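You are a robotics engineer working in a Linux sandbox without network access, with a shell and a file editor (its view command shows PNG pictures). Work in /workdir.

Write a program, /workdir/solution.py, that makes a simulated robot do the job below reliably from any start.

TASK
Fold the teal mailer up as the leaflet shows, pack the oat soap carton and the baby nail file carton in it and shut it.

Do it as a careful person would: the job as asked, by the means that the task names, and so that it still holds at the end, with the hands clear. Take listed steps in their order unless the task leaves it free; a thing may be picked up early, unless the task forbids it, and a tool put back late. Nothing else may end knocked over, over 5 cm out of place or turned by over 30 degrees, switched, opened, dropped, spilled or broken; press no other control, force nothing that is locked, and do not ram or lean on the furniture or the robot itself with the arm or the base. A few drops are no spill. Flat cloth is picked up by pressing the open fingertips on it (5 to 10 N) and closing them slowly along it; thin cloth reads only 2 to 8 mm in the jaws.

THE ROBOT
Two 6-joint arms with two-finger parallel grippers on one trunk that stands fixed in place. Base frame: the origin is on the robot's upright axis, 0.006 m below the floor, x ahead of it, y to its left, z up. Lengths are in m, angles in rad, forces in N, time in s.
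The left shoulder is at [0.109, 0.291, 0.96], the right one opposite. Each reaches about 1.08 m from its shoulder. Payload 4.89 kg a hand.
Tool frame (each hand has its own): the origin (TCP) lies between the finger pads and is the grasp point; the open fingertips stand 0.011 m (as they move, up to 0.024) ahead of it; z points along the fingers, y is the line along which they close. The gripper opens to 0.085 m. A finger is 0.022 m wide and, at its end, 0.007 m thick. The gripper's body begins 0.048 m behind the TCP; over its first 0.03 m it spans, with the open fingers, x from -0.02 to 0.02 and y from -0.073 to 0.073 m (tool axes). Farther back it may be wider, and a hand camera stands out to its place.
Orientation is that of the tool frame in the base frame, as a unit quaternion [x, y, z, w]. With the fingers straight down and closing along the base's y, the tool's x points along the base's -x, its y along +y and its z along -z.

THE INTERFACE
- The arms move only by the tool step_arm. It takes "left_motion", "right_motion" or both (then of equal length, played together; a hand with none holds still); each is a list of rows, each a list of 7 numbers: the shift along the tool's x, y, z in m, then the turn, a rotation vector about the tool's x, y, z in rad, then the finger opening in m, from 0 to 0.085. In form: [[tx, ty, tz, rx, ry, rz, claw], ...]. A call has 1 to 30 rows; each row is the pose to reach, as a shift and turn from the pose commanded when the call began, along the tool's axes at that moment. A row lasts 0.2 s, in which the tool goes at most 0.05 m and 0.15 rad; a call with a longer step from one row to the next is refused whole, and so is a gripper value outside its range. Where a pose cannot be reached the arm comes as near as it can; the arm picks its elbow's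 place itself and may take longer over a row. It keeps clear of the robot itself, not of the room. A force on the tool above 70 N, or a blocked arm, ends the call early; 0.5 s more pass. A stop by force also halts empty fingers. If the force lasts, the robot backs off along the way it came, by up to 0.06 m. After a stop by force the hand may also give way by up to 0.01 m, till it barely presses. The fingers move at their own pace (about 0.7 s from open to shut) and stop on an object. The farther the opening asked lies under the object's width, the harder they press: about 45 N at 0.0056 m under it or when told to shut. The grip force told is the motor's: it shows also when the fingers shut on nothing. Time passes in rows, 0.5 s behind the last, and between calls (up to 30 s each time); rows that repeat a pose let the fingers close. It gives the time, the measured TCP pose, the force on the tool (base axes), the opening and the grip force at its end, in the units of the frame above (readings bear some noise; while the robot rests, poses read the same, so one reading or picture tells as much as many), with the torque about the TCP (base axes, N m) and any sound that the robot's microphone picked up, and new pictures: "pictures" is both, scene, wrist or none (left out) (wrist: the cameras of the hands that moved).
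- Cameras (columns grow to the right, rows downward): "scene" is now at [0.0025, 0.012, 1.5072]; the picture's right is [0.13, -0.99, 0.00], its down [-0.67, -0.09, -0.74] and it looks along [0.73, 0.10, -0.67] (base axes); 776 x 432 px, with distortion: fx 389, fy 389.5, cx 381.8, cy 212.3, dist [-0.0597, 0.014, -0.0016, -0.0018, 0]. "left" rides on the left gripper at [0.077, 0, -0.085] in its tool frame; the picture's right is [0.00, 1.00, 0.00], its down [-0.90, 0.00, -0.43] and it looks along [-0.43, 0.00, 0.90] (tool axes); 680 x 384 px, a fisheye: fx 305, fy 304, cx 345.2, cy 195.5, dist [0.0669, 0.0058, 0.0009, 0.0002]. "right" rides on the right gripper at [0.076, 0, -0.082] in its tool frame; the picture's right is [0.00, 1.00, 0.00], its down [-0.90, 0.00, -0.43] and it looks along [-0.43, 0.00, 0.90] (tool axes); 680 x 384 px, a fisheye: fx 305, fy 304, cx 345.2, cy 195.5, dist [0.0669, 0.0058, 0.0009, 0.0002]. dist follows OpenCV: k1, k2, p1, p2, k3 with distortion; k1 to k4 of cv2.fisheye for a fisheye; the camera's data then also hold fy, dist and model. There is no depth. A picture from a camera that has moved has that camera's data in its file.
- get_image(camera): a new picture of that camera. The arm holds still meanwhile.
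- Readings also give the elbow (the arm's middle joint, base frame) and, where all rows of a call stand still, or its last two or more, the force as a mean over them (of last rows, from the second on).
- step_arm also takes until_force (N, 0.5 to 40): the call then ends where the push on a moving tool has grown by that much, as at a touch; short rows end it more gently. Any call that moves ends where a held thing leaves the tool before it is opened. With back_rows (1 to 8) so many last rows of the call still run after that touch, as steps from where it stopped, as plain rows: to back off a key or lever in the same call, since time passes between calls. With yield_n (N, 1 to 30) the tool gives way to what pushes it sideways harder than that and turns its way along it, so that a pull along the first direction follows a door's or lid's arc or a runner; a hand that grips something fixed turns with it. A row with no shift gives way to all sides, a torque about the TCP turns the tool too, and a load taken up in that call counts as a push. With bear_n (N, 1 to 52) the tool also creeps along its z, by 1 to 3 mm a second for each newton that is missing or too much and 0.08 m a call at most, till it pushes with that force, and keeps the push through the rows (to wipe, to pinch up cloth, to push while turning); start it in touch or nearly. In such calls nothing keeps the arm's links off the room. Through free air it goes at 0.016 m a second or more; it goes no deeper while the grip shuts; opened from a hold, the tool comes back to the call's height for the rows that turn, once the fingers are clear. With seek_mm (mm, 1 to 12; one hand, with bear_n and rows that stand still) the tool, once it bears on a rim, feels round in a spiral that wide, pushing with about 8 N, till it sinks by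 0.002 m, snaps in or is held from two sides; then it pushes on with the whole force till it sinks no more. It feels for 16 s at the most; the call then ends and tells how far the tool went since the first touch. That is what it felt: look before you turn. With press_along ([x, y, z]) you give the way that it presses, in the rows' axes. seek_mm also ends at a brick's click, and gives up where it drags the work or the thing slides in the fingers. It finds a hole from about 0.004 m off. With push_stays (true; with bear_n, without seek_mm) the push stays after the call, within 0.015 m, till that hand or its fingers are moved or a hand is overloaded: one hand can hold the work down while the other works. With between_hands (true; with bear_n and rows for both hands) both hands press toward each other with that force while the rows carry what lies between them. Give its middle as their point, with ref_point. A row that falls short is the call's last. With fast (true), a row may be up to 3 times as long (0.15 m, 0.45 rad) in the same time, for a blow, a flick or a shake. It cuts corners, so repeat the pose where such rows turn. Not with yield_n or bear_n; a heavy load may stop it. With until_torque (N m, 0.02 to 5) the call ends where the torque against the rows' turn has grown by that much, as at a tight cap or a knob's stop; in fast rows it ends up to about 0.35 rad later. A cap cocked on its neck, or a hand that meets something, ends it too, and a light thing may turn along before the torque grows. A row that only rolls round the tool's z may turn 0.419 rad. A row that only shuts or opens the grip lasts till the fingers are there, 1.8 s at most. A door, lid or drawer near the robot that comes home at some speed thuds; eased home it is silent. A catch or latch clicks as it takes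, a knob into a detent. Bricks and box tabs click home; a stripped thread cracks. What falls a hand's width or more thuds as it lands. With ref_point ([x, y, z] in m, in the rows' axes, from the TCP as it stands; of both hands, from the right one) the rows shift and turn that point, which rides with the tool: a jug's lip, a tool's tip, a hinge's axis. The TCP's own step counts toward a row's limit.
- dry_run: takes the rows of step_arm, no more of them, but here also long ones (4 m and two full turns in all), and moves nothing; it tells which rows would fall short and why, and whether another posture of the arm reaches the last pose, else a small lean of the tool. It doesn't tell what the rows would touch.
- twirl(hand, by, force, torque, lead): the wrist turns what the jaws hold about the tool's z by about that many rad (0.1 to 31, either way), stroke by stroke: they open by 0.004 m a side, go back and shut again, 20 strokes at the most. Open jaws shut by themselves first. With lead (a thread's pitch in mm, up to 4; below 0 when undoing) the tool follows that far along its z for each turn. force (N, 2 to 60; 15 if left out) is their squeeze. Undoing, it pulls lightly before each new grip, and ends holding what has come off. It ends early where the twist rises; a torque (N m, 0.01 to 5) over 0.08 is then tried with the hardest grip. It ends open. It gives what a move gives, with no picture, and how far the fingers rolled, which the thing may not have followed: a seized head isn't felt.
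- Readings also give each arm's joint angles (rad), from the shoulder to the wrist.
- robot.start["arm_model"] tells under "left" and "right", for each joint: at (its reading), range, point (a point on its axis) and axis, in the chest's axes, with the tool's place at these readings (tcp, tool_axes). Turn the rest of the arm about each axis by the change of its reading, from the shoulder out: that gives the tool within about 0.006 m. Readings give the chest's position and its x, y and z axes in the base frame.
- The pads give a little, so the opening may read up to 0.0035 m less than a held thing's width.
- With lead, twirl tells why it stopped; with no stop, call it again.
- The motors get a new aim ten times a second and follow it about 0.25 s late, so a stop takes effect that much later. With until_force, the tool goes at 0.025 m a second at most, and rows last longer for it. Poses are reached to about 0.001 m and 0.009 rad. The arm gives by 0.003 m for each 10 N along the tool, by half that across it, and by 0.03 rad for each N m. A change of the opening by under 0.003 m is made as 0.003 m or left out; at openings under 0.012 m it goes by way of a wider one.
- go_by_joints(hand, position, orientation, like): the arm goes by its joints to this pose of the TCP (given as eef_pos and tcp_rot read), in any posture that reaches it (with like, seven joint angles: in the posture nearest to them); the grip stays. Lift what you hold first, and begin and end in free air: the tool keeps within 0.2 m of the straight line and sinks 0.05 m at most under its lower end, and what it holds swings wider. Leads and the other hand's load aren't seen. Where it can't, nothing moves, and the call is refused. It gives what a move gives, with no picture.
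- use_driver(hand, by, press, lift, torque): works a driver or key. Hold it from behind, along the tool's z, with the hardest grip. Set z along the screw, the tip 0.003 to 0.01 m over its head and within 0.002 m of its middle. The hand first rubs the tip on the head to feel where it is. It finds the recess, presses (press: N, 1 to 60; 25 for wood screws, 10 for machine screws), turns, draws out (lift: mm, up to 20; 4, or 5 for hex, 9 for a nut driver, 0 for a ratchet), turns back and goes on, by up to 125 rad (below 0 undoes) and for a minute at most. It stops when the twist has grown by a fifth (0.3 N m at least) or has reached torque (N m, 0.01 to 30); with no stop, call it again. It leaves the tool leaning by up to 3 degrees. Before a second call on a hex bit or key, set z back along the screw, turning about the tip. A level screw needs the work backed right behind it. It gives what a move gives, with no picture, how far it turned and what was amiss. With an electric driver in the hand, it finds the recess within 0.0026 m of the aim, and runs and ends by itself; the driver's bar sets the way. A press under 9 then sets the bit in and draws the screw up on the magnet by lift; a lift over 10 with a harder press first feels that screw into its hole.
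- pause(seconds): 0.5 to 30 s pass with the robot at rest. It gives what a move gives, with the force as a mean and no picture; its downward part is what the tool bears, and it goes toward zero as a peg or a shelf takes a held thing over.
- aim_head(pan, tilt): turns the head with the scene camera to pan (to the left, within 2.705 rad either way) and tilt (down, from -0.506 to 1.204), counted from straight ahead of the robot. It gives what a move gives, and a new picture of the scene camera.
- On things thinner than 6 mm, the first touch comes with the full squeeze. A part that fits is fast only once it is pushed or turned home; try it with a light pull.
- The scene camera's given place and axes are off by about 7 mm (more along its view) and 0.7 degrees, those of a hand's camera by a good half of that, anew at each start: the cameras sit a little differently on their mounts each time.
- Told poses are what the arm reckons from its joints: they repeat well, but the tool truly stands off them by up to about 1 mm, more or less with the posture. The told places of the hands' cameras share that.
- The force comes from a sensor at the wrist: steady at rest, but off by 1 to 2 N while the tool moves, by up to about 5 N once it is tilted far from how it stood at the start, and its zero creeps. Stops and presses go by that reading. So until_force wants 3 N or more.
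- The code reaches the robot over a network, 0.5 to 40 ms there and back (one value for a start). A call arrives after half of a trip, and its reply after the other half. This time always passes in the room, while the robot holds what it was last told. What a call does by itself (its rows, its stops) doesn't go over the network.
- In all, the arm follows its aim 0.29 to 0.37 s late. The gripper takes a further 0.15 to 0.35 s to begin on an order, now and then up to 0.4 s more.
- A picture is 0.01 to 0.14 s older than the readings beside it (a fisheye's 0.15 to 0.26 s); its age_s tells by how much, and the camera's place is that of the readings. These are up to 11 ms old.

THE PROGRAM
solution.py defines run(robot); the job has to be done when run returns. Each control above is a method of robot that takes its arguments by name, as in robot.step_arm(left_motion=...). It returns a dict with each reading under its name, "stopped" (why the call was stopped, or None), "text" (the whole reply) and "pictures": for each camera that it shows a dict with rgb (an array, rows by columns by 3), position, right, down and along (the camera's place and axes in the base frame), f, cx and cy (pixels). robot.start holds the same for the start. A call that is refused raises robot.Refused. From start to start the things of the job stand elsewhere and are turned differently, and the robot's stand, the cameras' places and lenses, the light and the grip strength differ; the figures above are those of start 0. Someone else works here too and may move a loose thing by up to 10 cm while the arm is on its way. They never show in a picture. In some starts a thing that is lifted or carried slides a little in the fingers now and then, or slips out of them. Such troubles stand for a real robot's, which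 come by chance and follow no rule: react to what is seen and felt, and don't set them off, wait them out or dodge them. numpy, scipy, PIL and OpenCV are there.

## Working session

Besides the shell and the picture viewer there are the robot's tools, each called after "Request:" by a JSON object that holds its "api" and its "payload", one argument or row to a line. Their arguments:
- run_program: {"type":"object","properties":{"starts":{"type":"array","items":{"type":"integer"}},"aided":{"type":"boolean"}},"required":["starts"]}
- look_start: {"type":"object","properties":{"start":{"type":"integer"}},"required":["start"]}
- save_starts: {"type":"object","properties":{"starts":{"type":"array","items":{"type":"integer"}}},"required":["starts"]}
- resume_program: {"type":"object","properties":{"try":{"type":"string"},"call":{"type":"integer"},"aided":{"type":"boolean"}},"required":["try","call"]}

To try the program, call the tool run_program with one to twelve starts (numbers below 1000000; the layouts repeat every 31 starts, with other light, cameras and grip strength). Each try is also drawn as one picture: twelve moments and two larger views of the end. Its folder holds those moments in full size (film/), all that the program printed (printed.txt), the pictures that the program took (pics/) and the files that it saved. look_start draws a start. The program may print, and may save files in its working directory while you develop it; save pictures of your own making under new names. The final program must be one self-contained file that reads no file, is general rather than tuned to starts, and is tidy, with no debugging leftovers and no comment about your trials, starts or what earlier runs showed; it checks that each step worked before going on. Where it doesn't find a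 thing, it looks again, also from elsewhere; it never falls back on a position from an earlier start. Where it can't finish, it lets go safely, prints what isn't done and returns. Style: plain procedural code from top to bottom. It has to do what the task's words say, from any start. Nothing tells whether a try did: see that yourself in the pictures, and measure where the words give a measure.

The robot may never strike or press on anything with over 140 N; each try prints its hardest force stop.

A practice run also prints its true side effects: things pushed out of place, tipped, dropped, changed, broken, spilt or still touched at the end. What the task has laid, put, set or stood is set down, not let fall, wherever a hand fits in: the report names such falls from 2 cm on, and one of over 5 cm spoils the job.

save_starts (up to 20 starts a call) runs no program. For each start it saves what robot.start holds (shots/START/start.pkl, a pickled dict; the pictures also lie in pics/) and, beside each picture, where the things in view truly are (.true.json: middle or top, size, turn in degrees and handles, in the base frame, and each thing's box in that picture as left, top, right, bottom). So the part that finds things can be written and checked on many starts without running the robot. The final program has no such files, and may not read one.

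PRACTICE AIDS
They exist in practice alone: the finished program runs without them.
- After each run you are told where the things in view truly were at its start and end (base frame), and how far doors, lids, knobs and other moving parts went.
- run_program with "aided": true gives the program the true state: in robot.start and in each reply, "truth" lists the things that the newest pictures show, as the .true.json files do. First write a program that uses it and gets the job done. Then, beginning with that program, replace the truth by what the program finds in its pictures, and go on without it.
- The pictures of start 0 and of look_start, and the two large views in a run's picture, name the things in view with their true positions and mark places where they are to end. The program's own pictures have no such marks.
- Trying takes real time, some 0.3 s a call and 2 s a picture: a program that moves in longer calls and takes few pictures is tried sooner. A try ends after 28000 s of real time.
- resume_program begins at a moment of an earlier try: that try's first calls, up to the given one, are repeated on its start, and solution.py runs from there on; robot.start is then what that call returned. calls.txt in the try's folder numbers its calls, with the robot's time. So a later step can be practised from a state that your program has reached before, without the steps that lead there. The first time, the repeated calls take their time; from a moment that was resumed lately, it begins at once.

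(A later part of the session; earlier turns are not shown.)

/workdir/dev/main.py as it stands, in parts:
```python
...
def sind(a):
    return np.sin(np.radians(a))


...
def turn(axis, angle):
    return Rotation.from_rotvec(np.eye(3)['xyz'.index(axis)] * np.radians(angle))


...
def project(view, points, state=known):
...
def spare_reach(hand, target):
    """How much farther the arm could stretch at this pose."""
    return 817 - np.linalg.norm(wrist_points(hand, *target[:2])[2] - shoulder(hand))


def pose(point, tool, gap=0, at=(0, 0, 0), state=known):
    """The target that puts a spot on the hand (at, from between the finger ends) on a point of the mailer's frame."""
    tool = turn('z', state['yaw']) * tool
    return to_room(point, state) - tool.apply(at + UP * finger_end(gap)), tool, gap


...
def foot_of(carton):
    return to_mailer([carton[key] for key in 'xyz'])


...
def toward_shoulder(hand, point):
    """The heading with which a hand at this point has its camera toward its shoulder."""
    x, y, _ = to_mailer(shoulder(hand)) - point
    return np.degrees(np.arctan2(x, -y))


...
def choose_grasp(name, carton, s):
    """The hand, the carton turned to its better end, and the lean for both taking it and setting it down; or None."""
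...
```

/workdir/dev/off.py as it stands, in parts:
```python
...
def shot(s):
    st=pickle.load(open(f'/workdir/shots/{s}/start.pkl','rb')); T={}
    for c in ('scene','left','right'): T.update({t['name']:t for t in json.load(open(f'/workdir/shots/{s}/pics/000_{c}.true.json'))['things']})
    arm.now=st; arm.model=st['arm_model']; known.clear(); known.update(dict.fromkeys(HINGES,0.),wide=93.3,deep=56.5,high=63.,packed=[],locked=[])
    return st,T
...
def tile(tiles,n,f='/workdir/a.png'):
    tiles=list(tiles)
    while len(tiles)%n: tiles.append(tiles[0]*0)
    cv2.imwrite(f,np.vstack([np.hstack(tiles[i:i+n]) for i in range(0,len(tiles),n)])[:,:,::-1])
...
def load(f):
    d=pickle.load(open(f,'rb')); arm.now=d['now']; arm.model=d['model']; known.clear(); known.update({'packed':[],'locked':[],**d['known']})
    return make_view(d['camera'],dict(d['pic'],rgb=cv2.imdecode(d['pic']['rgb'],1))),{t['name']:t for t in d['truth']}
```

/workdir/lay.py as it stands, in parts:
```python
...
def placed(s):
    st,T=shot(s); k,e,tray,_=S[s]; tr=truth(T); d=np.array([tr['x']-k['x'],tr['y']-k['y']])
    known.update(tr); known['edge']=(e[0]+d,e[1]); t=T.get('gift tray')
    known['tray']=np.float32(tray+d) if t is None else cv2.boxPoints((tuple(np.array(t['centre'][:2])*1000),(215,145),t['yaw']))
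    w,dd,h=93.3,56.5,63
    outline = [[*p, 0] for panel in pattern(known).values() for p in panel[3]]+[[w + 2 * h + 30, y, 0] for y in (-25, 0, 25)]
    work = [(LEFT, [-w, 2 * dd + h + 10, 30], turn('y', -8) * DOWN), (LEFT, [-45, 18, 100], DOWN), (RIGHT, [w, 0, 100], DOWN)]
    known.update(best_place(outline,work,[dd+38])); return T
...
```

```bash
cd /workdir && cat src/70_pack.py src/80_lid.py src/90_run.py; cat lg.py vw.py lay.py dev/off.py dev/kin.py
```

```text
# ---------------------------------------------------------------- packing the cartons

def foot_of(carton):
    return to_mailer([carton[key] for key in 'xyz'])


def laid_at(carton, point):
    """The same carton with its foot on a point of the mailer's frame and its length along Y."""
    return dict(carton, yaw=known['yaw'], **dict(zip('xyz', to_room(point))))


def berth(name, carton, s):
    """The carton's place on this side of the mailer's floor, a finger's thickness from the other one."""
    return np.array([s * (54 + carton['wide'] / 2 - USUAL_SIZE[name]['wide']), 2, CARD])


def on_carton(carton, lean, gap, back=0):
    """The fingers either side of the carton, or so far short of it; near a side wall they lean away from that."""
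    x, y, _ = foot_of(carton)
    roll = -np.sign(x) * np.clip(1.1 * (abs(x) + carton['wide'] / 2 - 48), 0, 25) * (abs(x) < 85 and abs(y) < 55)
    point = [0, 8 * sind(lean), 3 + 11 * sind(lean) + carton['wide'] / 2 * sind(abs(roll))]
    return *pose(point, turn('y', roll) * turn('x', lean) * DOWN, carton['wide'], (0, 0, back), carton)[:2], gap


def lies_packed(carton):
    """Whether the carton is inside, clear of where the lid's wings and tuck flap go."""
    x, y, _ = to_mailer(np.c_[carton_corners(carton), [0] * 4]).T
    return abs(x).max() < known['wide'] - 15 and 6 - known['deep'] < y.min() and y.max() < known['deep']


def toward_shoulder(hand, point):
    """The heading with which a hand at this point has its camera toward its shoulder."""
    x, y, _ = to_mailer(shoulder(hand)) - point
    return np.degrees(np.arctan2(x, -y))


def look_inside(hand):
    tool = lean_for_reach(hand, [0, 20, 125], DOWN, 'y') * DOWN
    travel({hand: [shifted(hand, UP * max(0, 110 - where(hand)[2])), pose([0, 20, 10], tool, 84, (0, 0, 115))]})
    return take_views(hand)[0]


def look_for(name):
    """Looks for a carton on the tray, between the tray and the mailer, in the mailer, and last from the head."""
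    tray = to_mailer([*known['tray'].mean(0), known['z']])
    for point, back in ((tray, 170), (np.array([210, 40, 0]), 170), (tray + [50, 50, 0], 260)):
        tool = turn('z', toward_shoulder(RIGHT, point)) * turn('x', 25) * DOWN
        travel({RIGHT: [pose(point, tool, 84, (0, 0, back))]})
        carton = find_carton(*take_views(RIGHT), name)
        if carton and foot_of(carton)[0] > known['wide']:
            return carton
    withdraw(RIGHT)
    carton = find_carton(look_inside(LEFT), name)
    withdraw(LEFT)
    travel({RIGHT: [rest_pose(RIGHT, 430)]})
    carton = carton or find_carton(*take_views('scene'), name)
    if not carton:
        raise Trouble(f'the {name} was not found')
    return carton


def lid_clearance(hand, target):
    rims = np.concatenate([np.linspace(a, b, 5) @ axes.T[:2] + origin for axes, origin, outline in folded(known)
                           for a, b in zip(outline, np.roll(outline, 1, 0))])
    balls = arm_balls(hand, target)[:34]
    return (np.linalg.norm(rims[rims[:, 2] > known['z'] + 75, None] - balls[:, :3], axis=2) - balls[:, 3]).min()


def choose_grasp(name, carton, s):
    """The hand, the carton turned to its better end, and the lean for both taking it and setting it down; or None."""
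    grasps = []
    for hand in (RIGHT, LEFT):
        for more in (0, 180):
            heading = (carton['yaw'] + more - known['yaw'] + 180) % 360 - 180
            turned = dict(carton, yaw=known['yaw'] + heading)
            for lean in range(0, 31, 6):
                targets = [on_carton(dict(place, z=place['z'] + up), lean, 70) for place, up in (
                    (turned, 0), (turned, 40), (laid_at(carton, berth(name, carton, s)), 75))]
                if abs(heading) < 125 and min(spare_reach(hand, target) for target in targets) > 8:
                    tight = max(0, -min(lid_clearance(hand, target) for target in targets[:2]))
                    grasps.append((lean + abs(heading) / 6 + 15 * (hand == LEFT) + 2 * tight, tight, hand, turned, lean))
    return next((grasp[2:] for grasp in sorted(grasps, key=lambda grasp: grasp[0]) if grasp[1] < 20), None)


def behind_carton(carton, drawn, back=0):
    """The right hand's fingers, leaning toward its shoulder, against the top edge of the carton's far side."""
    toward = known['yaw'] + toward_shoulder(RIGHT, foot_of(carton))
    skew = (toward - carton['yaw']) % 180 - 90
    half, skew = (carton['wide'] / 2, skew) if abs(skew) < 60 else (carton['long'] / 2, skew - 90 * np.sign(skew))
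    tool = turn('x', 40) * turn('y', skew / 2.4) * DOWN
    return pose([0, half + 20 - drawn, 14], tool, 22, (0, 0, back), dict(carton, yaw=toward - skew))


def draw_nearer(name, carton):
    """Slides a carton that is too far off to be grasped toward the robot."""
    travel({RIGHT: [(*behind_carton(carton, 30, 130)[:2], 84)]})
    carton = find_carton(*take_views(RIGHT), name)
    if carton:
        travel({RIGHT: [behind_carton(carton, -6, 60), behind_carton(carton, -6, 30)]})
        move(RIGHT, behind_carton(carton, -6), behind_carton(carton, 85), until_force=6)
        travel({RIGHT: [shifted(RIGHT, 40 * UP)]})


def reach_round(hand, name, carton, lean):
    """Brings the open fingers down either side of the carton, looking on the way. Gives the carton as last seen."""
    for back, tolerance in ((130, 60), (55, 12)):
        travel({hand: [on_carton(carton, lean, carton['wide'] + 22, back)]})
        seen = find_carton(*take_views(hand), name)
        if not seen or np.linalg.norm(foot_of(seen) - foot_of(carton)) > tolerance:
            return None
        carton = dict(seen, yaw=carton['yaw'] + (seen['yaw'] - carton['yaw'] + 90) % 180 - 90)
    if move(hand, on_carton(carton, lean, carton['wide'] + 22), until_force=5, wait=2):
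        return None
    slide = slid_by(hand, name, carton)
    return carton if slide is not None and np.hypot(*slide[:2]) < 8 else None


def grip_lightly(hand, carton, lean):
    """Jaws sent well under a carton's width crush it, so each stroke ends just a hair tighter. Gives the opening."""
    gap = carton['wide'] + 3.5
    while gap > carton['wide'] - 3:
        move(hand, *[on_carton(carton, lean, gap + 7)] * 2, on_carton(carton, lean, gap), wait=3)
        squeeze = arm.now[f'{hand}_finger_force']
        if squeeze > 1.8:
            return gap
        gap -= .15 if squeeze > .5 else .35
    return None


def slid_by(hand, name, carton):
    """How far the held carton is from where it should be, or None if it has left the fingers."""
    view, = take_views(hand)
    seen = dict(carton)
    contrast = fit_carton(view, carton_tint(view, name), seen, dict(x=4, y=4, z=4))
    slide = foot_of(seen) - foot_of(carton)
    return slide if contrast > .02 and slide[2] > -carton['high'] else None


def carry_in(hand, name, carton, lean, gap, s):
    """Carries the carton low over the table, lifts it over the wall and sets it down. Tells whether it got there."""
    goal, over = berth(name, carton, s), known['high'] + 12
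    stops = [dict(carton, z=carton['z'] + 33), laid_at(carton, [200, 0, 36])] if abs(foot_of(carton)[0]) > 85 else []
    if stops:
        if move(hand, *[on_carton(stop, lean, gap) for stop in stops], step=25, wait=2, carrying=True):
            return False
        track([HAND[-SIDE[hand]], 'scene'])
        slide = slid_by(hand, name, stops[-1])
        if slide is None and arm.now[f'{hand}_finger_force'] < .7:
            return False
        goal[1] -= 0 if slide is None else np.clip(slide[1], -12, 12)
        stops = [laid_at(carton, point) for point in ([145, 0, over], [*goal[:2], over], [*goal[:2], over - 5])]
        if move(hand, *[on_carton(stop, lean, gap) for stop in stops], step=25, carrying=True):
            return False
    move(hand, *[on_carton(laid_at(carton, goal + z * UP), lean, gap) for z in (3, -1.5)], until_force=4, carrying=True)
    if where(hand)[2] < 30:
        return True
    stops = [laid_at(carton, point) for point in ([*goal[:2], over], [180, 0, over], [180, 0, 0])]
    move(hand, *[on_carton(stop, lean, gap) for stop in stops], step=15, carrying=True)
    return False


def pack_carton(name, s):
    for _ in range(8):
        carton = look_for(name)
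        if lies_packed(carton):
            return
        grasp = choose_grasp(name, carton, s)
        if not grasp:
            draw_nearer(name, carton)
            continue
        hand, carton, lean = grasp
        if hand == LEFT:
            travel({RIGHT: [rest_pose(RIGHT, 430)]})
        carton = reach_round(hand, name, carton, lean)
        gap = carton and grip_lightly(hand, carton, lean)
        arrived = gap and carry_in(hand, name, carton, lean, gap, s)
        if carton:
            tcp, tool, gap = shifted(hand, 0 * UP, carton['wide'] + 9)
            travel({hand: [(tcp, tool, gap)] * 3 + [(tcp + tool.apply(-30 * UP), tool, gap)]})
        carton = arrived and find_carton(look_inside(hand), name)
        withdraw(hand)
        if carton and lies_packed(carton):
            return
    raise Trouble(f'the {name} could not be packed')


def pack_cartons():
    """Packs the carton that is easier to reach first, on the side of the floor that is farther from the tray."""
    far = {name: np.linalg.norm(foot_of(look_for(name)) - to_mailer(shoulder(RIGHT))) for name in (SOAP, FILES)}
    for name, s in zip(sorted(far, key=far.get), (-1, 1)):
        known['packed'].append(s)
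        pack_carton(name, s)
    withdraw(LEFT, RIGHT)


# ---------------------------------------------------------------- shutting the lid

def lid_opening():
    return 180 - known['back'] - known['lid']


def on_lid(opening, point):
    """A point of the lid's own frame (y from its hinge along it, z to its inner side), with the lid so far open."""
    return [0, known['deep'] + 1, known['high'] + 1.5] + turn('x', 180 - opening).apply(point)


def on_wing(s, opening, wing, gap=0, back=0):
    """The pads on both faces of a wing; the fingers come slantwise over its outer corner."""
    bent, out = turn('y', -s * wing), np.array([s * sind(38), cosd(38), 0])
    point = [s * (known['wide'] - 11.6), 0, 0] + bent.apply([s * 30, 62, 0] + back * out)
    return pose(on_lid(opening, point), turn('x', 180 - opening) * bent * pointing(-out, [s, 0, 0]), gap)


def pinch_wing(s):
    hand, wing = HAND[s], f'{HAND[s]} wing'

    def astride(gap, back=0):
        return on_wing(s, lid_opening(), max(known[wing], 12), gap, back)

    for _ in range(3):
        travel({hand: [astride(64, 70)]})
        track([hand, 'scene'])
        move(hand, astride(64, 60), *[astride(gap) for gap in (64, 44, 26, 12, 0)], step=20, wait=3)
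        if 1 < measured(hand)[2] < 6:
            known[wing] = max(known[wing], 12)
            return
        travel({hand: [astride(64), astride(64), astride(64, 70), rest_pose(hand)]})
        track(CAMERAS, 'lid', wing)
    raise Trouble(f'the {wing} could not be pinched')


def let_wing_go(s):
    stance = s, lid_opening(), known[f'{HAND[s]} wing'], 20
    travel({HAND[s]: [on_wing(*stance)] * 2 + [on_wing(*stance, 70)]})


def swing_lid(opening, wings):
    """Swings the lid by the held wings, {side: angle}, and bends them to these angles on the way."""
    paths = {HAND[s]: [on_wing(s, *angles) for angles in np.linspace(
        (lid_opening(), known[f'{HAND[s]} wing']), (opening, wing), 14)] for s, wing in wings.items()}
    if move_hands(paths, wait=2):
        raise Trouble('the lid could not be swung')
    known.update({f'{HAND[s]} wing': wing for s, wing in wings.items()}, lid=180 - opening - known['back'])


def fold_tuck_flap():
    """Bends the tuck flap well past square with the left hand's shut fingers."""
    tool, opening = turn('y', -15) * DOWN, lid_opening()

    def against(a, clear=0):
        point = [50, 2 * known['deep'] - 3.1, 0] + turn('x', a).apply([0, 42, -1.5 - clear])
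        return pose(on_lid(opening, point), tool, 0, (11 * np.clip(3 * cosd(a + 90 - opening), -1, 1), 7, 0))

    travel({LEFT: [pose([-130, 60, 265], tool), pose([45, 85, 255], tool), against(0, 12)]})
    move(LEFT, *[against(a) for a in np.linspace(0, 130, 15)], wait=18)
    travel({LEFT: [against(a) for a in np.linspace(130, 60, 6)] + [against(60, 30), pose([-170, 30, 235], tool, 64)]})
    known['tuck'] = 70
    track([LEFT, 'scene'], 'tuck')


def fold_lid_flaps():
    """Folds the tuck flap and both wings, and lowers the lid by its wings until they are inside the side walls."""
    track(CAMERAS, 'lid', 'left wing')
    pinch_wing(-1)
    swing_lid(90, {-1: known['left wing']})
    pinch_wing(1)
    let_wing_go(-1)
    fold_until('tuck', 55, fold_tuck_flap)
    pinch_wing(-1)
    swing_lid(100, {-1: 94, 1: 94})
    swing_lid(54, {-1: 94, 1: 94})


def on_top(opening, lean, gap, back=0):
    """The left hand with its rear finger on the lid and its other finger out beyond the lid's front edge."""
    tool = turn('x', lean) * turn('y', -20) * pointing(-UP, [-1, 0, 0])
    return pose(on_lid(opening, [-20, 2 * known['deep'] - 35.1, -1.5]), tool, gap, (11, gap / 2, back))


def steer_tuck_flap_in():
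    """The left hand takes the lid's front edge in the fork of its fingers and bends the flap in behind the front wall."""
    def fork(opening, tuck, back=0):
        _, y, z = turn('x', 180 - opening).apply([0, 32, 1.5] + turn('x', tuck).apply([0, 36, -1.5]))
        return on_top(opening, np.degrees(np.arctan2(-z, -y)), np.hypot(y, z), back)

    let_wing_go(-1)
    travel({LEFT: [rest_pose(LEFT)]})
    track([LEFT, 'scene'], 'tuck')
    travel({LEFT: [fork(lid_opening(), known['tuck'], back) for back in (60, 25)]})
    move(LEFT, fork(lid_opening(), known['tuck']), step=8)
    let_wing_go(1)
    travel({RIGHT: [rest_pose(RIGHT)]})
    for stage in ((52, 80), (49, 92), (44, 105), (37, 118), (29, 118), (22, 116)):
        move(LEFT, fork(*stage), step=5, wait=1)
    move(LEFT, *[on_top(*stage) for stage in ((22, 30, 44), (21, 20, 50), (19, 10, 56), (15, 0, 60))], step=8)


def shut_lid():
    """Presses the lid home and looks from low beside it, where a gap or a flap left outside would show."""
    steer_tuck_flap_in()
    for beyond in (9, 14, 20):
        move(LEFT, *[on_top(opening, -6, 60) for opening in (10, 4, 0, -beyond)], step=3, wait=15)
        withdraw(LEFT)
        travel({LEFT: [pose([-200, 20, 50], turn('y', -55) * DOWN, 84)]})
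        known.update({'lid': 180 - known['back'], 'tuck': 90, 'left wing': 90, 'right wing': 90})
        views = track(CAMERAS, 'lid')
        travel({LEFT: [rest_pose(LEFT)]})
        if max(score(views, tuck=tuck) for tuck in range(-15, 61, 15)) > 1.05 * score(views):
            raise Trouble('the tuck flap stayed outside')
        if lid_opening() < 4:
            return
        travel({LEFT: [on_top(lid_opening() + 10, -6, 60, back) for back in (40, 0)]})
    raise Trouble('the lid does not stay shut')


# ---------------------------------------------------------------- the job

def let_go():
    """Opens each hand a little and backs it off along its fingers."""
    for hand in (LEFT, RIGHT):
        tcp, tool, gap = arm.aim[hand]
        gap = min(84, gap + 15)
        try:
            move_hands({hand: [(tcp, tool, gap)] * 3 + [(tcp + 30 * UP - tool.apply(70 * UP), tool, gap)]}, step=15)
        except arm.robot.Refused as refusal:
            print(f'The {hand} hand could not be backed off: {refusal}')


def run(robot):
    begin(robot)
    steps = [(lay_blank_ready, 'laying the blank ready'),
             (fold_walls_and_ears, 'folding the front and back wall with their ears'),
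             (fold_sides, 'rolling and locking the side walls'),
             (pack_cartons, 'packing both cartons'),
             (fold_lid_flaps, "folding the lid's flaps"),
             (shut_lid, 'shutting the lid')]
    for index, (step, _) in enumerate(steps):
        try:
            step()
        except (Trouble, robot.Refused) as trouble:
            let_go()
            print(f'Stopped: {trouble}. Not done: {", ".join(words for _, words in steps[index:])}.')
            return
    print('The mailer is folded, packed and shut.')
import sys,re,glob
# lg.py RUNGLOB [from-stage] : short log (keeps first and last line of a run of calls from the same source line); -s = stages, tracks and trouble only
short='-s' in sys.argv; A=[a for a in sys.argv[1:] if a!='-s']
for f in sorted(glob.glob(f'/workdir/runs/{A[0]}*/log.txt')):
    L=open(f).read().split('\n'); print('#',f.split('/')[-2])
    if len(A)>1: L=L[next((i for i,l in enumerate(L) if re.match('(== )?'+A[1]+r'\b',l)),len(L)):]
    if len(A)>2: L=L[:next((i for i,l in enumerate(L) if re.match('(== )?'+A[2]+r'\b',l)),len(L))]
    k=[(re.findall(r'^\d+ (\w+:\d+)',l) or [i])[0] for i,l in enumerate(L)]; out=[]
    for i,l in enumerate(L):
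        if short:
            if re.match(r'\d+ \w+:\d+|\d+ see',l) and not re.search('of reach|crack|thud|blocked',l) or re.fullmatch(r'\d+ TRACK [\d.]+ M\[[^]]*\] ?',l) or l.startswith('FIND') and 'None' not in l: continue
        elif 0<i<len(L)-1 and k[i-1]==k[i]==k[i+1] and not re.search('STOP|heard',l): continue
        out.append(re.sub(r'(\d)\.(?=[] ])',r'\1',l)[:200])
    print('\n'.join(out[:110]))
# vw.py RUN n n n ... : views with the model drawn in (as known at that time)
from dev.off import *
run=sorted(glob.glob(f'/workdir/runs/{sys.argv[1]}*'))[0]; tiles=[]
def draw(v,st=None):
    im=v['rgb'].copy()
    for axes,origin,outline in folded(st or known):
        p=np.concatenate([np.linspace(a,b,6) for a,b in zip(outline,np.roll(outline,-1,0))])@axes.T[:2]+origin
        cv2.polylines(im,[np.int32(project(v,p).clip(-2000,2000)*8)],True,(255,0,0),1,cv2.LINE_AA,3)
    return im
if __name__=='__main__':
    for n in sys.argv[2:]:
        v,T=load(f'{run}/v{abs(int(n)):03d}.pkl'); im=draw(v) if int(n)>0 else v['rgb'].copy()
        if v['camera']=='scene':
            c=np.int32(project(v,to_room([0,30,50]))).clip([170,96],[776-170,432-96]); im=cv2.resize(im[c[1]-96:c[1]+96,c[0]-170:c[0]+170],None,fx=2,fy=2,interpolation=cv2.INTER_CUBIC)
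        cv2.putText(im,f"{n} {v['camera']}",(5,18),0,.6,(255,255,0),2); tiles.append(im)
    tile(tiles,2)
from dev.off import *
S=pickle.load(open('dev/survey.pkl','rb'))
def placed(s):
    st,T=shot(s); k,e,tray,_=S[s]; tr=truth(T); d=np.array([tr['x']-k['x'],tr['y']-k['y']])
    known.update(tr); known['edge']=(e[0]+d,e[1]); t=T.get('gift tray')
    known['tray']=np.float32(tray+d) if t is None else cv2.boxPoints((tuple(np.array(t['centre'][:2])*1000),(215,145),t['yaw']))
    w,dd,h=93.3,56.5,63
    outline = [[*p, 0] for panel in pattern(known).values() for p in panel[3]]+[[w + 2 * h + 30, y, 0] for y in (-25, 0, 25)]
    work = [(LEFT, [-w, 2 * dd + h + 10, 30], turn('y', -8) * DOWN), (LEFT, [-45, 18, 100], DOWN), (RIGHT, [w, 0, 100], DOWN)]
    known.update(best_place(outline,work,[dd+38])); return T
def sing(hand,t):
    o,mid,i=wrist_points(hand,*t[:2]); return np.degrees(np.arccos(abs(unit(mid-i)@t[1].apply(UP))))
import sys,json,pickle,os,time; sys.path.insert(0,'/workdir/dev')
import numpy as np, cv2, main as m
from main import *
np.set_printoptions(precision=1,suppress=True,linewidth=200)
ALL=sorted(map(int,os.listdir('/workdir/shots')))
def shot(s):
    st=pickle.load(open(f'/workdir/shots/{s}/start.pkl','rb')); T={}
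    for c in ('scene','left','right'): T.update({t['name']:t for t in json.load(open(f'/workdir/shots/{s}/pics/000_{c}.true.json'))['things']})
    arm.now=st; arm.model=st['arm_model']; known.clear(); known.update(dict.fromkeys(HINGES,0.),wide=93.3,deep=56.5,high=63.,packed=[],locked=[])
    return st,T
def truth(T):
    t=T['teal mailer']; return dict(x=t['centre'][0]*1000,y=t['centre'][1]*1000,z=(t['centre'][2]+sum(t['foot_top_z']))*1000/3-1.5,yaw=t['yaw'])
def tile(tiles,n,f='/workdir/a.png'):
    tiles=list(tiles)
    while len(tiles)%n: tiles.append(tiles[0]*0)
    cv2.imwrite(f,np.vstack([np.hstack(tiles[i:i+n]) for i in range(0,len(tiles),n)])[:,:,::-1])
import glob
def load(f):
    d=pickle.load(open(f,'rb')); arm.now=d['now']; arm.model=d['model']; known.clear(); known.update({'packed':[],'locked':[],**d['known']})
    return make_view(d['camera'],dict(d['pic'],rgb=cv2.imdecode(d['pic']['rgb'],1))),{t['name']:t for t in d['truth']}
import numpy as np
def ik(h,p,Rw):
    s=1 if h=='left' else -1; B=np.array([.06,.42*s,.96]); M=Rw.as_matrix(); z=M[:,2]
    W=p-.242*z; d=W-B; a=np.arctan2(d[1],d[0])+s*np.arcsin(.127/np.hypot(d[0],d[1]))
    f=np.array([np.cos(a),np.sin(a),0]); n=np.array([-f[1],f[0],0]); a5=np.cross(z,n); sing=np.linalg.norm(a5); a5/=sing
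    P5=W-.1*a5; P4=P5+s*.127*n; e=P4-B; D=np.linalg.norm(e)
    q2=np.arctan2(e@f,e[2])-np.arccos(np.clip((.425**2+D*D-.392**2)/(2*.425*D),-1,1))
    E=B+.425*(np.sin(q2)*f+[0,0,np.cos(q2)])
    q7=np.arctan2(np.cross(-a5,M[:,0])@z,-a5@M[:,0])
    return dict(D=D,sing=np.degrees(np.arcsin(min(1,sing))),q7=np.degrees(q7),W=W,P5=P5,P4=P4,E=E,a5=a5,n=n)
```

```bash
cd /workdir && cat > t1.py <<'E'
from lay import *
from dev.kin import ik
st,T=shot(0)
for h in ('left','right'):
    print(h,np.round(st['arm_model'][h]['range'],2).tolist(),np.round(st['arm_model'][h]['at'],2).tolist())
    print(ik(h,np.array(st[h+'_eef_pos']),Rotation.from_quat(st[h+'_tcp_rot'])))
E
python t1.py; python lg.py 053_start28 pack flaps | cut -c1-150 | head -40
```

```text
left [[-2.97, 2.97], [-1.66, 1.95], [0.0, 0.0], [0.03, 2.86], [-1.15, 4.76], [-2.97, 2.97], [-3.05, 3.05]] [-0.36, 0.11, 0.0, 1.59, 1.71, 1.57, -0.36]
{'D': np.float64(0.5722831841701491), 'sing': np.float64(89.96072571645442), 'q7': np.float64(20.04343986746472), 'W': array([0.6, 0.5, 1.3]), 'P5': array([0.5, 0.5, 1.3]), 'P4': array([0.5, 0.6, 1.3]), 'E': array([0.1, 0.4, 1.4]), 'a5': array([0.9, 0.3, 0. ]), 'n': array([-0.3,  0.9,  0. ])}
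right [[-2.97, 2.97], [-1.66, 1.95], [0.0, 0.0], [0.03, 2.86], [-1.15, 4.76], [-2.97, 2.97], [-3.05, 3.05]] [0.32, 0.18, 0.0, 1.63, 1.8, 1.57, 0.31]
{'D': np.float64(0.5633735910859359), 'sing': np.float64(90.0), 'q7': np.float64(18.827818119493823), 'W': array([ 0.5, -0.1,  1.3]), 'P5': array([ 0.5, -0.2,  1.3]), 'P4': array([ 0.5, -0.3,  1.3]), 'E': array([ 0.1, -0.4,  1.4]), 'a5': array([0.9, 0.3, 0. ]), 'n': array([-0.3,  0.9,  0. ])}
# 053_start28
== pack @221 t=390 real=759
222 look_for:1073 r[357.3 109.9 154.3] F[0.7 2 0.8] g84.8/0.1 
FIND right oat [339.6 132.7] w48.0 [2.6 -0.2 0.1 -1 -0.5]
224 look_for:1073 r[357.3 109.9 154.4] F[0.3 1.3 0.6] g84.8/0.1 
FIND right baby [353.6 225.6] w42.5 [3.5 0.3 -0.4 -2.5 -1.5]
226 look_for:1073 r[357.3 109.9 154.4] F[0.3 1.3 0.6] g84.8/0.0 
FIND right oat [339.6 132.9] w48.0 [2.8 -0.2 0.2 -1 -0.5]
228 reach_round:1132 r[340.1 132.2 140.8] F[0.3 0 0.2] g70.8/0.1 
FIND right oat [338.3 130.6] w48.5 [0.4 0.8 -0.3 -0.5 -1 ]
230 reach_round:1132 r[338.4 131.4 65.5] F[0.2 0.9 0.3] g70.8/0.1 
FIND right oat [338.8 130.2] w48.8 [0 0.3 0.5 -0.2 -0.2]
232 reach_round:1137 r[339 130.4 11.3] F[0.3 0.3 0.7] g70.8/0.1 
SLID [-0.3 -0.2 1 ]
234 grip_lightly:1147 r[338.9 130.4 7.2] F[0.6 0.4 0.7] g52.9/0.1 
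247 grip_lightly:1147 r[338.9 130.4 6.4] F[0.1 0.6 0.7] g48.4/2.8 
248 carry_in:1169 r[200 0.5 38.9] F[0.1 0.9 -0.4] g48.4/3.3 soap[199.5 -0 48.3 -0.5 0 ]
250 TRACK 0.03 M[-1.7 -1.9 0.8 -0.5 0 ]
SLID [0.6 0.4 1 ]
252 carry_in:1177 r[-29.3 2.3 75.3] F[0.1 0.7 -0.4] g48.4/2.7 soap[-28.6 1.1 85.3 -0.5 6 ]
253 carry_in:1179 r[-28.4 2.2 7.3] F[-0.4 0.7 2.2] g48.4/3.2 soap[-27.6 1 17.3 -0.5 5 ]
254 pack_carton:1204 r[-25.4 2 39.1] F[-0.1 0.8 0.7] g58.5/0.0 soap[-28.6 1.1 15.3 -0.5 0 ]
255 look_inside:1064 r[8.2 20.1 125.1] F[0 0.3 0.3] g84.3/0.0 
FIND right oat [-28.7 3.6] w50.8 [2.4 0.4 0.6 1.8 1.2]
257 withdraw:624 r[199.5 -80.2 180.3] F[-0.8 0.6 -0 ] g84.3/0.0 
258 look_for:1073 r[356.8 109.4 153.5] F[0.3 2.5 1 ] g84.3/0.0 
FIND right baby [352.5 224.8] w42.5 [3.1 0.5 -0.3 -2.5 -1.2]
260 draw_nearer:1121 r[358.4 143.2 124.7] F[0.4 2.4 1 ] g84.3/0.1 
FIND right baby [353.2 226.7] w44.0 [5.1 0 0.4 -1 -0.2]
262 draw_nearer:1124 r[361.2 254.3 39.6] F[0.3 2.9 0.5] g22.4/0.0 
263 draw_nearer:1125 r[346.9 184.1 18 ] F[0.8 3.1 2.3] g22.4/0.2 file[340.8 143.4 14.3 81.5 0 ] gift[337.3 121.7 5.3 81.5 0 ]
264 draw_nearer:1126 r[347.1 184.5 57.2] F[0.2 2.4 0.2] g22.4/0.0 
265 look_for:1073 r[356.6 109.2 154.1] F[-0.3 1.6 -0.1] g84.0/0.1 
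FIND right baby [340.8 145.8] w43.2 [2.4 0.2 -0 -1.8 -1 ]
267 reach_round:1132 r[341.2 145.5 140.6] F[0.3 0.6 0.2] g66.1/0.0 
FIND right baby [339.1 144.1] w44.5 [0.5 1.7 0.2 -0.5 -1.8]
269 reach_round:1132 r[339 144.3 65 ] F[-0.3 1.4 0.4] g66.1/0.0 
FIND right baby [339.1 143.5] w44.5 [-0.1 1.7 -0 -0.5 -1 ]
271 reach_round:1137 r[339.1 143.7 10.5] F[0.1 1.2 0.9] g66.1/0.1 
SLID [0.3 0.2 0.5]
```

```bash
cd /workdir && cat > t1.py <<'E'
from lay import *
def oc(c,lean,roll,back=0):
    point=[0,8*sind(lean),3+11*abs(sind(lean))+c['wide']/2*sind(abs(roll))]
    return pose(point,turn('y',roll)*turn('x',lean)*DOWN,c['wide'],(0,0,back),c)
for s in range(31):
    T=placed(s); out=[]
    for n in (SOAP,FILES):
        t=T.get(n)
        if not t: out.append('unseen'); continue
        c=dict(x=t['centre'][0]*1000,y=t['centre'][1]*1000,z=known['z']+3,yaw=t['yaw'],wide=t['size'][0]*1000,long=t['size'][1]*1000,high=t['size'][2]*1000)
        g=choose_grasp(n,c,1)
        if g and g[2]<=12: continue
        out.append(f"{n[:4]} {foot_of(c)[:2]} direct={g and (g[0],g[2],round(g[1]['yaw']-known['yaw']))}")
        for hand in (RIGHT,LEFT):
            for more in (0,180):
                hd=(c['yaw']+more-known['yaw']+180)%360-180; cc=dict(c,yaw=known['yaw']+hd)
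                if abs(hd)<135: out.append(f"\n    {hand} hd{hd:.0f} ts{toward_shoulder(hand,foot_of(c)):.0f} "+' '.join(f"{l}:"+'/'.join(f"{spare_reach(hand,oc(dict(cc,z=cc['z']+20),l,r)):.0f}" for r in (-8,0,8)) for l in (-50,-36,0,18,36)))
    if out: print(s,*out)
E
python t1.py
```

```text
Traceback (most recent call last):
  File "/workdir/t1.py", line 11, in <module>
    g=choose_grasp(n,c,1)
  File "/workdir/dev/main.py", line 1105, in choose_grasp
    tight = max(0, -min(lid_clearance(hand, target) for target in targets[:2]))
                    ~~~^^^^^^^^^^^^^^^^^^^^^^^^^^^^^^^^^^^^^^^^^^^^^^^^^^^^^^^
  File "/workdir/dev/main.py", line 1105, in <genexpr>
    tight = max(0, -min(lid_clearance(hand, target) for target in targets[:2]))
                        ~~~~~~~~~~~~~^^^^^^^^^^^^^^
  File "/workdir/dev/main.py", line 1091, in lid_clearance
    return (np.linalg.norm(rims[rims[:, 2] > known['z'] + 75, None] - balls[:, :3], axis=2) - balls[:, 3]).min()
           ~~~~~~~~~~~~~~~~~~~~~~~~~~~~~~~~~~~~~~~~~~~~~~~~~~~~~~~~~~~~~~~~~~~~~~~~~~~~~~~~~~~~~~~~~~~~~~~~~~~^^
ValueError: zero-size array to reduction operation minimum which has no identity
```

```bash
cd /workdir && cat >> lay.py <<'E'
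def boxed():
    known['locked']=[h for h in HINGES[4:] if 'wing' not in h]; known.update(dict.fromkeys(known['locked'],90),front=88,back=88,lid=-25); known['left wing']=30
def true_carton(T,n):
    t=T[n]; return dict(x=t['centre'][0]*1000,y=t['centre'][1]*1000,z=known['z']+3,yaw=t['yaw'],wide=t['size'][0]*1000,long=t['size'][1]*1000,high=t['size'][2]*1000)
E
sed -i 's/T=placed(s); out/T=placed(s); boxed(); out/' t1.py; python t1.py
```

```text
0 oat  [229.3 244.1] direct=None 
    right hd-68 ts22 -50:-142/-114/-87 -36:-137/-103/-72 0:-132/-93/-56 18:-132/-95/-61 36:-133/-102/-73 
    right hd112 ts22 -50:-86/-109/-135 -36:-73/-102/-133 0:-56/-93/-132 18:-60/-95/-133 36:-72/-103/-137 
    left hd-68 ts-27 -50:-279/-262/-246 -36:-234/-213/-192 0:-109/-83/-59 18:-48/-24/-2 36:3/22/39 
    left hd112 ts-27 -50:54/42/29 -36:39/22/3 0:-59/-83/-109 18:-124/-147/-173 36:-192/-213/-234
8 baby [320.1 250.4] direct=('right', 18, -44) 
    right hd-44 ts16 -50:-189/-167/-146 -36:-153/-126/-99 0:-62/-29/3 18:-21/10/39 36:12/36/59 
    left hd-44 ts-36 -50:-278/-273/-271 -36:-218/-213/-210 0:-49/-44/-40 18:29/33/36 36:88/91/93
13 oat  [286.1 265.1] direct=None 
    right hd-120 ts19 -50:21/34/46 -36:-4/14/31 0:-117/-91/-67 18:-181/-156/-133 36:-243/-222/-202 
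    right hd60 ts19 -50:-256/-271/-288 -36:-202/-222/-243 0:-67/-91/-117 18:-11/-32/-56 36:31/14/-4 
    left hd-120 ts-30 -50:-118/-93/-70 -36:-117/-86/-57 0:-117/-78/-41 18:-119/-81/-45 36:-123/-89/-58 
    left hd60 ts-30 -50:-74/-101/-129 -36:-58/-89/-123 0:-41/-78/-117 18:-45/-80/-116 36:-57/-86/-117 baby [240.6 186.4] direct=('right', 18, 60) 
    right hd-120 ts24 -50:87/98/109 -36:61/77/92 0:-58/-34/-13 18:-126/-103/-82 36:-192/-173/-155 
    right hd60 ts24 -50:-211/-225/-240 -36:-155/-173/-192 0:-13/-34/-58 18:48/28/7 36:92/77/61 
    left hd-120 ts-30 -50:-29/-3/20 -36:-27/5/34 0:-25/14/51 18:-28/10/46 36:-33/0/32 
    left hd60 ts-30 -50:15/-12/-40 -36:32/0/-33 0:51/14/-25 18:46/11/-25 36:34/5/-27
27 oat  [256.3 194.6] direct=('right', 30, 4) 
    right hd4 ts5 -50:-327/-326/-328 -36:-267/-266/-267 0:-96/-95/-96 18:-20/-18/-18 36:38/40/41 
    left hd4 ts-42 -50:-314/-332/-350 -36:-261/-284/-307 0:-134/-161/-189 18:-84/-108/-134 36:-51/-71/-91 baby [164.6 187.4] direct=('right', 30, 4) 
    right hd4 ts10 -50:-334/-331/-330 -36:-274/-271/-269 0:-105/-100/-98 18:-28/-24/-20 36:30/34/37 
    left hd4 ts-39 -50:-260/-276/-293 -36:-206/-226/-248 0:-70/-95/-122 18:-17/-40/-64 36:19/1/-19
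28 baby [348.2 244.4] direct=None 
    right hd83 ts10 -50:-93/-118/-144 -36:-63/-93/-124 0:-1/-36/-73 18:19/-14/-50 36:29/1/-30 
    right hd-97 ts10 -50:-19/6/29 -36:-30/1/29 0:-73/-36/-1 18:-99/-63/-29 36:-124/-93/-63 
    left hd83 ts-37 -50:-71/-88/-107 -36:-79/-103/-129 0:-139/-171/-205 18:-184/-214/-247 36:-233/-260/-288 
    left hd-97 ts-37 -50:-320/-296/-274 -36:-288/-260/-233 0:-205/-171/-139 18:-164/-133/-103 36:-129/-103/-79
```

```bash
cd /workdir && python lg.py 053_start27 pack flaps | cut -c1-110 | head -24; python lg.py 053_start0 pack flaps | cut -c1-110 | grep -B1 FIND | head -40; ls runs/053_start0/s*.pkl runs/053_start5/s*.pkl
```

```text
# 053_start27
== pack @252 t=486 real=907
253 look_for:1073 r[287.2 97.7 153.7] F[1.8 0.3 1.1] g84.3/0.0 
FIND right oat [328.4 168 ] w46.0 [3.6 -0.1 0.7 -1 -1.2]
255 look_for:1073 r[287.2 97.7 153.8] F[1.1 -0.8 1 ] g84.3/0.0 
FIND right baby [235 165.1] w43.8 [3.3 1.3 0.4 -1.2 2 ]
257 look_for:1073 r[287.2 97.7 153.8] F[1.1 -0.8 1 ] g84.3/0.1 
FIND right oat [328.2 167.7] w46.0 [3.2 0 0.7 -1 -1.8]
259 reach_round:1132 r[331.2 104.4 128.4] F[2.1 -0.6 0.5] g68.3/0.0 
FIND right oat [327.8 168.5] w46.5 [3.8 0.6 0.3 -0.5 -0.5]
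261 reach_round:1132 r[328.6 142.6 63.3] F[2.1 -0.6 0.8] g68.3/0.1 
FIND right oat [327.4 170 ] w47.5 [5.1 1.4 0.8 0.5 3 ]
263 reach_round:1137 r[327.5 171.3 15.3] F[1.5 -0.7 0.5] g68.3/0.1 
SLID None
265 lift_off:616 r[327.3 172.5 44.8] F[1.6 -1.1 0.4] g68.3/0.2 
266 withdraw:624 r[199.9 -80.7 180.3] F[0.4 0.2 -0.5] g84.3/0.1 
267 look_for:1073 r[287.4 97.7 154.1] F[2 0.1 0.9] g84.3/0.0 
FIND right oat [328 167.4] w45.8 [2.9 0.1 0.8 -1.2 -2 ]
269 reach_round:1132 r[331.5 103.8 128.3] F[1.5 -1.1 0.7] g68.3/0.1 
FIND right oat [327.6 169.2] w46.5 [4.5 1.1 0.3 -0.5 1.5]
271 reach_round:1132 r[328.4 143.1 62.4] F[1.6 -0.5 0.2] g68.3/0.1 
FIND right oat [327.5 164 ] w47.2 [-0.6 -0.4 1.1 0.2 -9.5]
273 reach_round:1137 r[327.3 166.6 15.4] F[1.6 -1 0.8] g68.3/0.2 
SLID None
218 look_for:1073 r[269.7 123.7 153.3] F[-1.2 0.2 2 ] g84.0/0.0 
FIND right oat [225.5 230.6] w44.5 [2 0.7 0.7 -2.5 -1.5]
220 look_for:1073 r[269.5 124.4 153.6] F[-1.3 -0.7 1.6] g84.0/0.1 
FIND right baby [262.4 137.1] w42.8 [2.2 -0.4 0.3 -1.2 0.2]
222 look_for:1073 r[269.5 124.4 153.6] F[-1.3 -0.6 1.5] g84.0/0.0 
FIND right baby [262.5 137 ] w42.8 [2.2 -0.4 0.4 -1.2 0.2]
--
225 reach_round:1132 l[238.2 127.6 139.6] F[0.6 -0.1 -0.7] g64.8/0.0 M[0.2 -1.9 1.5 0.2 0 ]
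FIND left baby [264.2 135.2] w43.5 [0.5 -2.2 0.4 -0.5 -0.2]
227 reach_round:1132 l[254.5 132.1 66.3] F[0.4 -0.1 -1.5] g64.8/0.0 
FIND left baby [265.1 136.1] w43.5 [1.4 -3.1 0.1 -0.5 0.8]
--
251 look_inside:1064 l[-0 20.5 125.4] F[0.1 0.3 -0.4] g84.0/0.0 
FIND left baby [-33.4 1.4] w46.2 [1.1 0.1 -0.1 2.2 1.8]
--
254 look_for:1073 r[270.7 121.3 153.7] F[-1.5 1.5 1.9] g84.0/0.0 
FIND right oat [228.1 227.7] w44.2 [1.9 0.8 0.4 -2.8 -1.5]
256 draw_nearer:1121 r[256.5 153.2 125.8] F[-0.7 0.7 2.7] g84.0/0.1 
FIND right oat None None None
258 look_for:1073 r[271 121.1 154.5] F[-1 -0.4 1.1] g84.0/0.1 
FIND right oat [228.1 227.6] w44.2 [1.7 0.7 0.8 -2.8 -1.5]
260 draw_nearer:1121 r[256.9 153.5 125.6] F[-1.2 0.5 2.9] g84.0/0.1 
FIND right oat None None None
262 look_for:1073 r[270.8 121.6 154.3] F[-0.8 0.1 1.3] g84.0/0.0 
FIND right oat [228.2 227.4] w44.5 [1.5 0.7 0.3 -2.5 -1.5]
264 draw_nearer:1121 r[256.2 153 126.2] F[-0.8 1 2.6] g84.0/0.0 
FIND right oat None None None
266 look_for:1073 r[271.3 121.3 154.2] F[-1.2 -0.3 0.8] g84.0/0.0 
FIND right oat [228.1 227.6] w44.2 [1.7 0.8 0.7 -2.8 -1.5]
268 draw_nearer:1121 r[256.3 153.3 126.3] F[-1 0.5 2.8] g84.0/0.0 
FIND right oat None None None
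270 look_for:1073 r[271.5 121.3 154 ] F[-1.1 0.1 1.7] g84.0/0.1 
FIND right oat [227.9 228 ] w44.2 [2.1 1 0.5 -2.8 -1.5]
272 draw_nearer:1121 r[256.5 154 125.9] F[-0.8 0.8 2.7] g84.0/0.2 
FIND right oat None None None
274 look_for:1073 r[271.1 120.9 153.9] F[-0.8 0.2 1.1] g84.0/0.2 
FIND right oat [228.2 227.6] w44.2 [1.7 0.7 0.5 -2.8 -1.5]
276 draw_nearer:1121 r[256.6 153.7 125.7] F[-1.2 0.8 2.9] g84.0/0.2 
FIND right oat None None None
278 look_for:1073 r[271 120.9 154.1] F[-0.6 0.1 1.1] g84.0/0.0 
runs/053_start0/s000.pkl
runs/053_start0/s022.pkl
runs/053_start0/s101.pkl
runs/053_start0/s217.pkl
runs/053_start5/s000.pkl
runs/053_start5/s023.pkl
runs/053_start5/s102.pkl
runs/053_start5/s221.pkl
runs/053_start5/s288.pkl
runs/053_start5/s313.pkl
```

Request:
{"api": "save_starts", "payload": {
  "starts": [59,31,44,90]
}}

```text
shots/59: start.pkl, pics/000_scene.true.json, pics/000_right.true.json, pics/000_left.true.json
shots/31: start.pkl, pics/000_scene.true.json, pics/000_right.true.json, pics/000_left.true.json
shots/44: start.pkl, pics/000_scene.true.json, pics/000_right.true.json, pics/000_left.true.json
shots/90: start.pkl, pics/000_scene.true.json, pics/000_right.true.json, pics/000_left.true.json
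```

```bash
cd /workdir && cat > t1.py <<'E'
from lay import *
for s in (28,59,90,0,31,13,44):
    st,T=shot(s); print(s,[ (n[:4],np.array(t['centre'])*1000,round(t['yaw']),np.array(t['size'])*1000) for n,t in T.items() if n in (SOAP,FILES,'teal mailer')])
E
python t1.py | sed 's/array//g'; cat > t2.py <<'E'
from dev.off import *
tl=[]
for f in ('053_start27/v254','053_start27/v262','053_start27/v264','053_start0/v257'):
    v,T=load(f'runs/{f}.pkl'); tl.append(v['rgb']); t=T[SOAP]; p=project(v,np.array(t['centre'])*1000+[0,0,10]).astype(int); print(p,v['rgb'][p[1]-8,p[0]-10:p[0]+10:5].tolist())
tile(tl,2)
E
python t2.py
```

```text
28 [('teal', ([737., 194., 739.]), -114, ([186., 113.,   3.])), ('oat ', ([ 891., -160.,  753.]), -2, ([49., 73., 22.])), ('baby', ([ 984., -164.,  751.]), -2, ([45., 85., 19.]))]
59 [('teal', ([737., 194., 739.]), -114, ([186., 113.,   3.])), ('oat ', ([ 891., -160.,  753.]), -2, ([49., 73., 22.])), ('baby', ([ 984., -164.,  751.]), -2, ([45., 85., 19.]))]
90 [('teal', ([737., 194., 739.]), -114, ([186., 113.,   3.])), ('oat ', ([ 891., -160.,  753.]), -2, ([49., 73., 22.])), ('baby', ([ 984., -164.,  751.]), -2, ([45., 85., 19.]))]
0 [('teal', ([777., 300., 748.]), -110, ([186., 113.,   3.])), ('oat ', ([978.,  12., 760.]), -155, ([47., 71., 21.])), ('baby', ([887., -30., 759.]), -155, ([44., 82., 19.]))]
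31 [('teal', ([777., 300., 748.]), -110, ([186., 113.,   3.])), ('oat ', ([978.,  12., 760.]), -155, ([47., 71., 21.])), ('baby', ([887., -31., 759.]), -155, ([44., 82., 19.]))]
13 [('teal', ([708., 298., 749.]), -90, ([186., 113.,   3.])), ('oat ', ([974.,  16., 761.]), 156, ([51., 77., 20.])), ('baby', ([891.,  53., 760.]), 156, ([48., 90., 17.]))]
44 [('teal', ([708., 298., 749.]), -90, ([186., 113.,   3.])), ('oat ', ([974.,  16., 761.]), 156, ([51., 77., 20.])), ('baby', ([891.,  53., 760.]), 156, ([48., 90., 17.]))]
[287 155] [[239, 230, 128], [239, 230, 137], [238, 230, 139], [240, 230, 129]]
[342 205] [[219, 216, 171], [218, 217, 175], [222, 220, 179], [223, 221, 180]]
[341 274] [[235, 242, 236], [236, 242, 236], [234, 240, 235], [233, 240, 234]]
[346 152] [[242, 244, 228], [239, 241, 223], [221, 220, 206], [243, 244, 212]]
```

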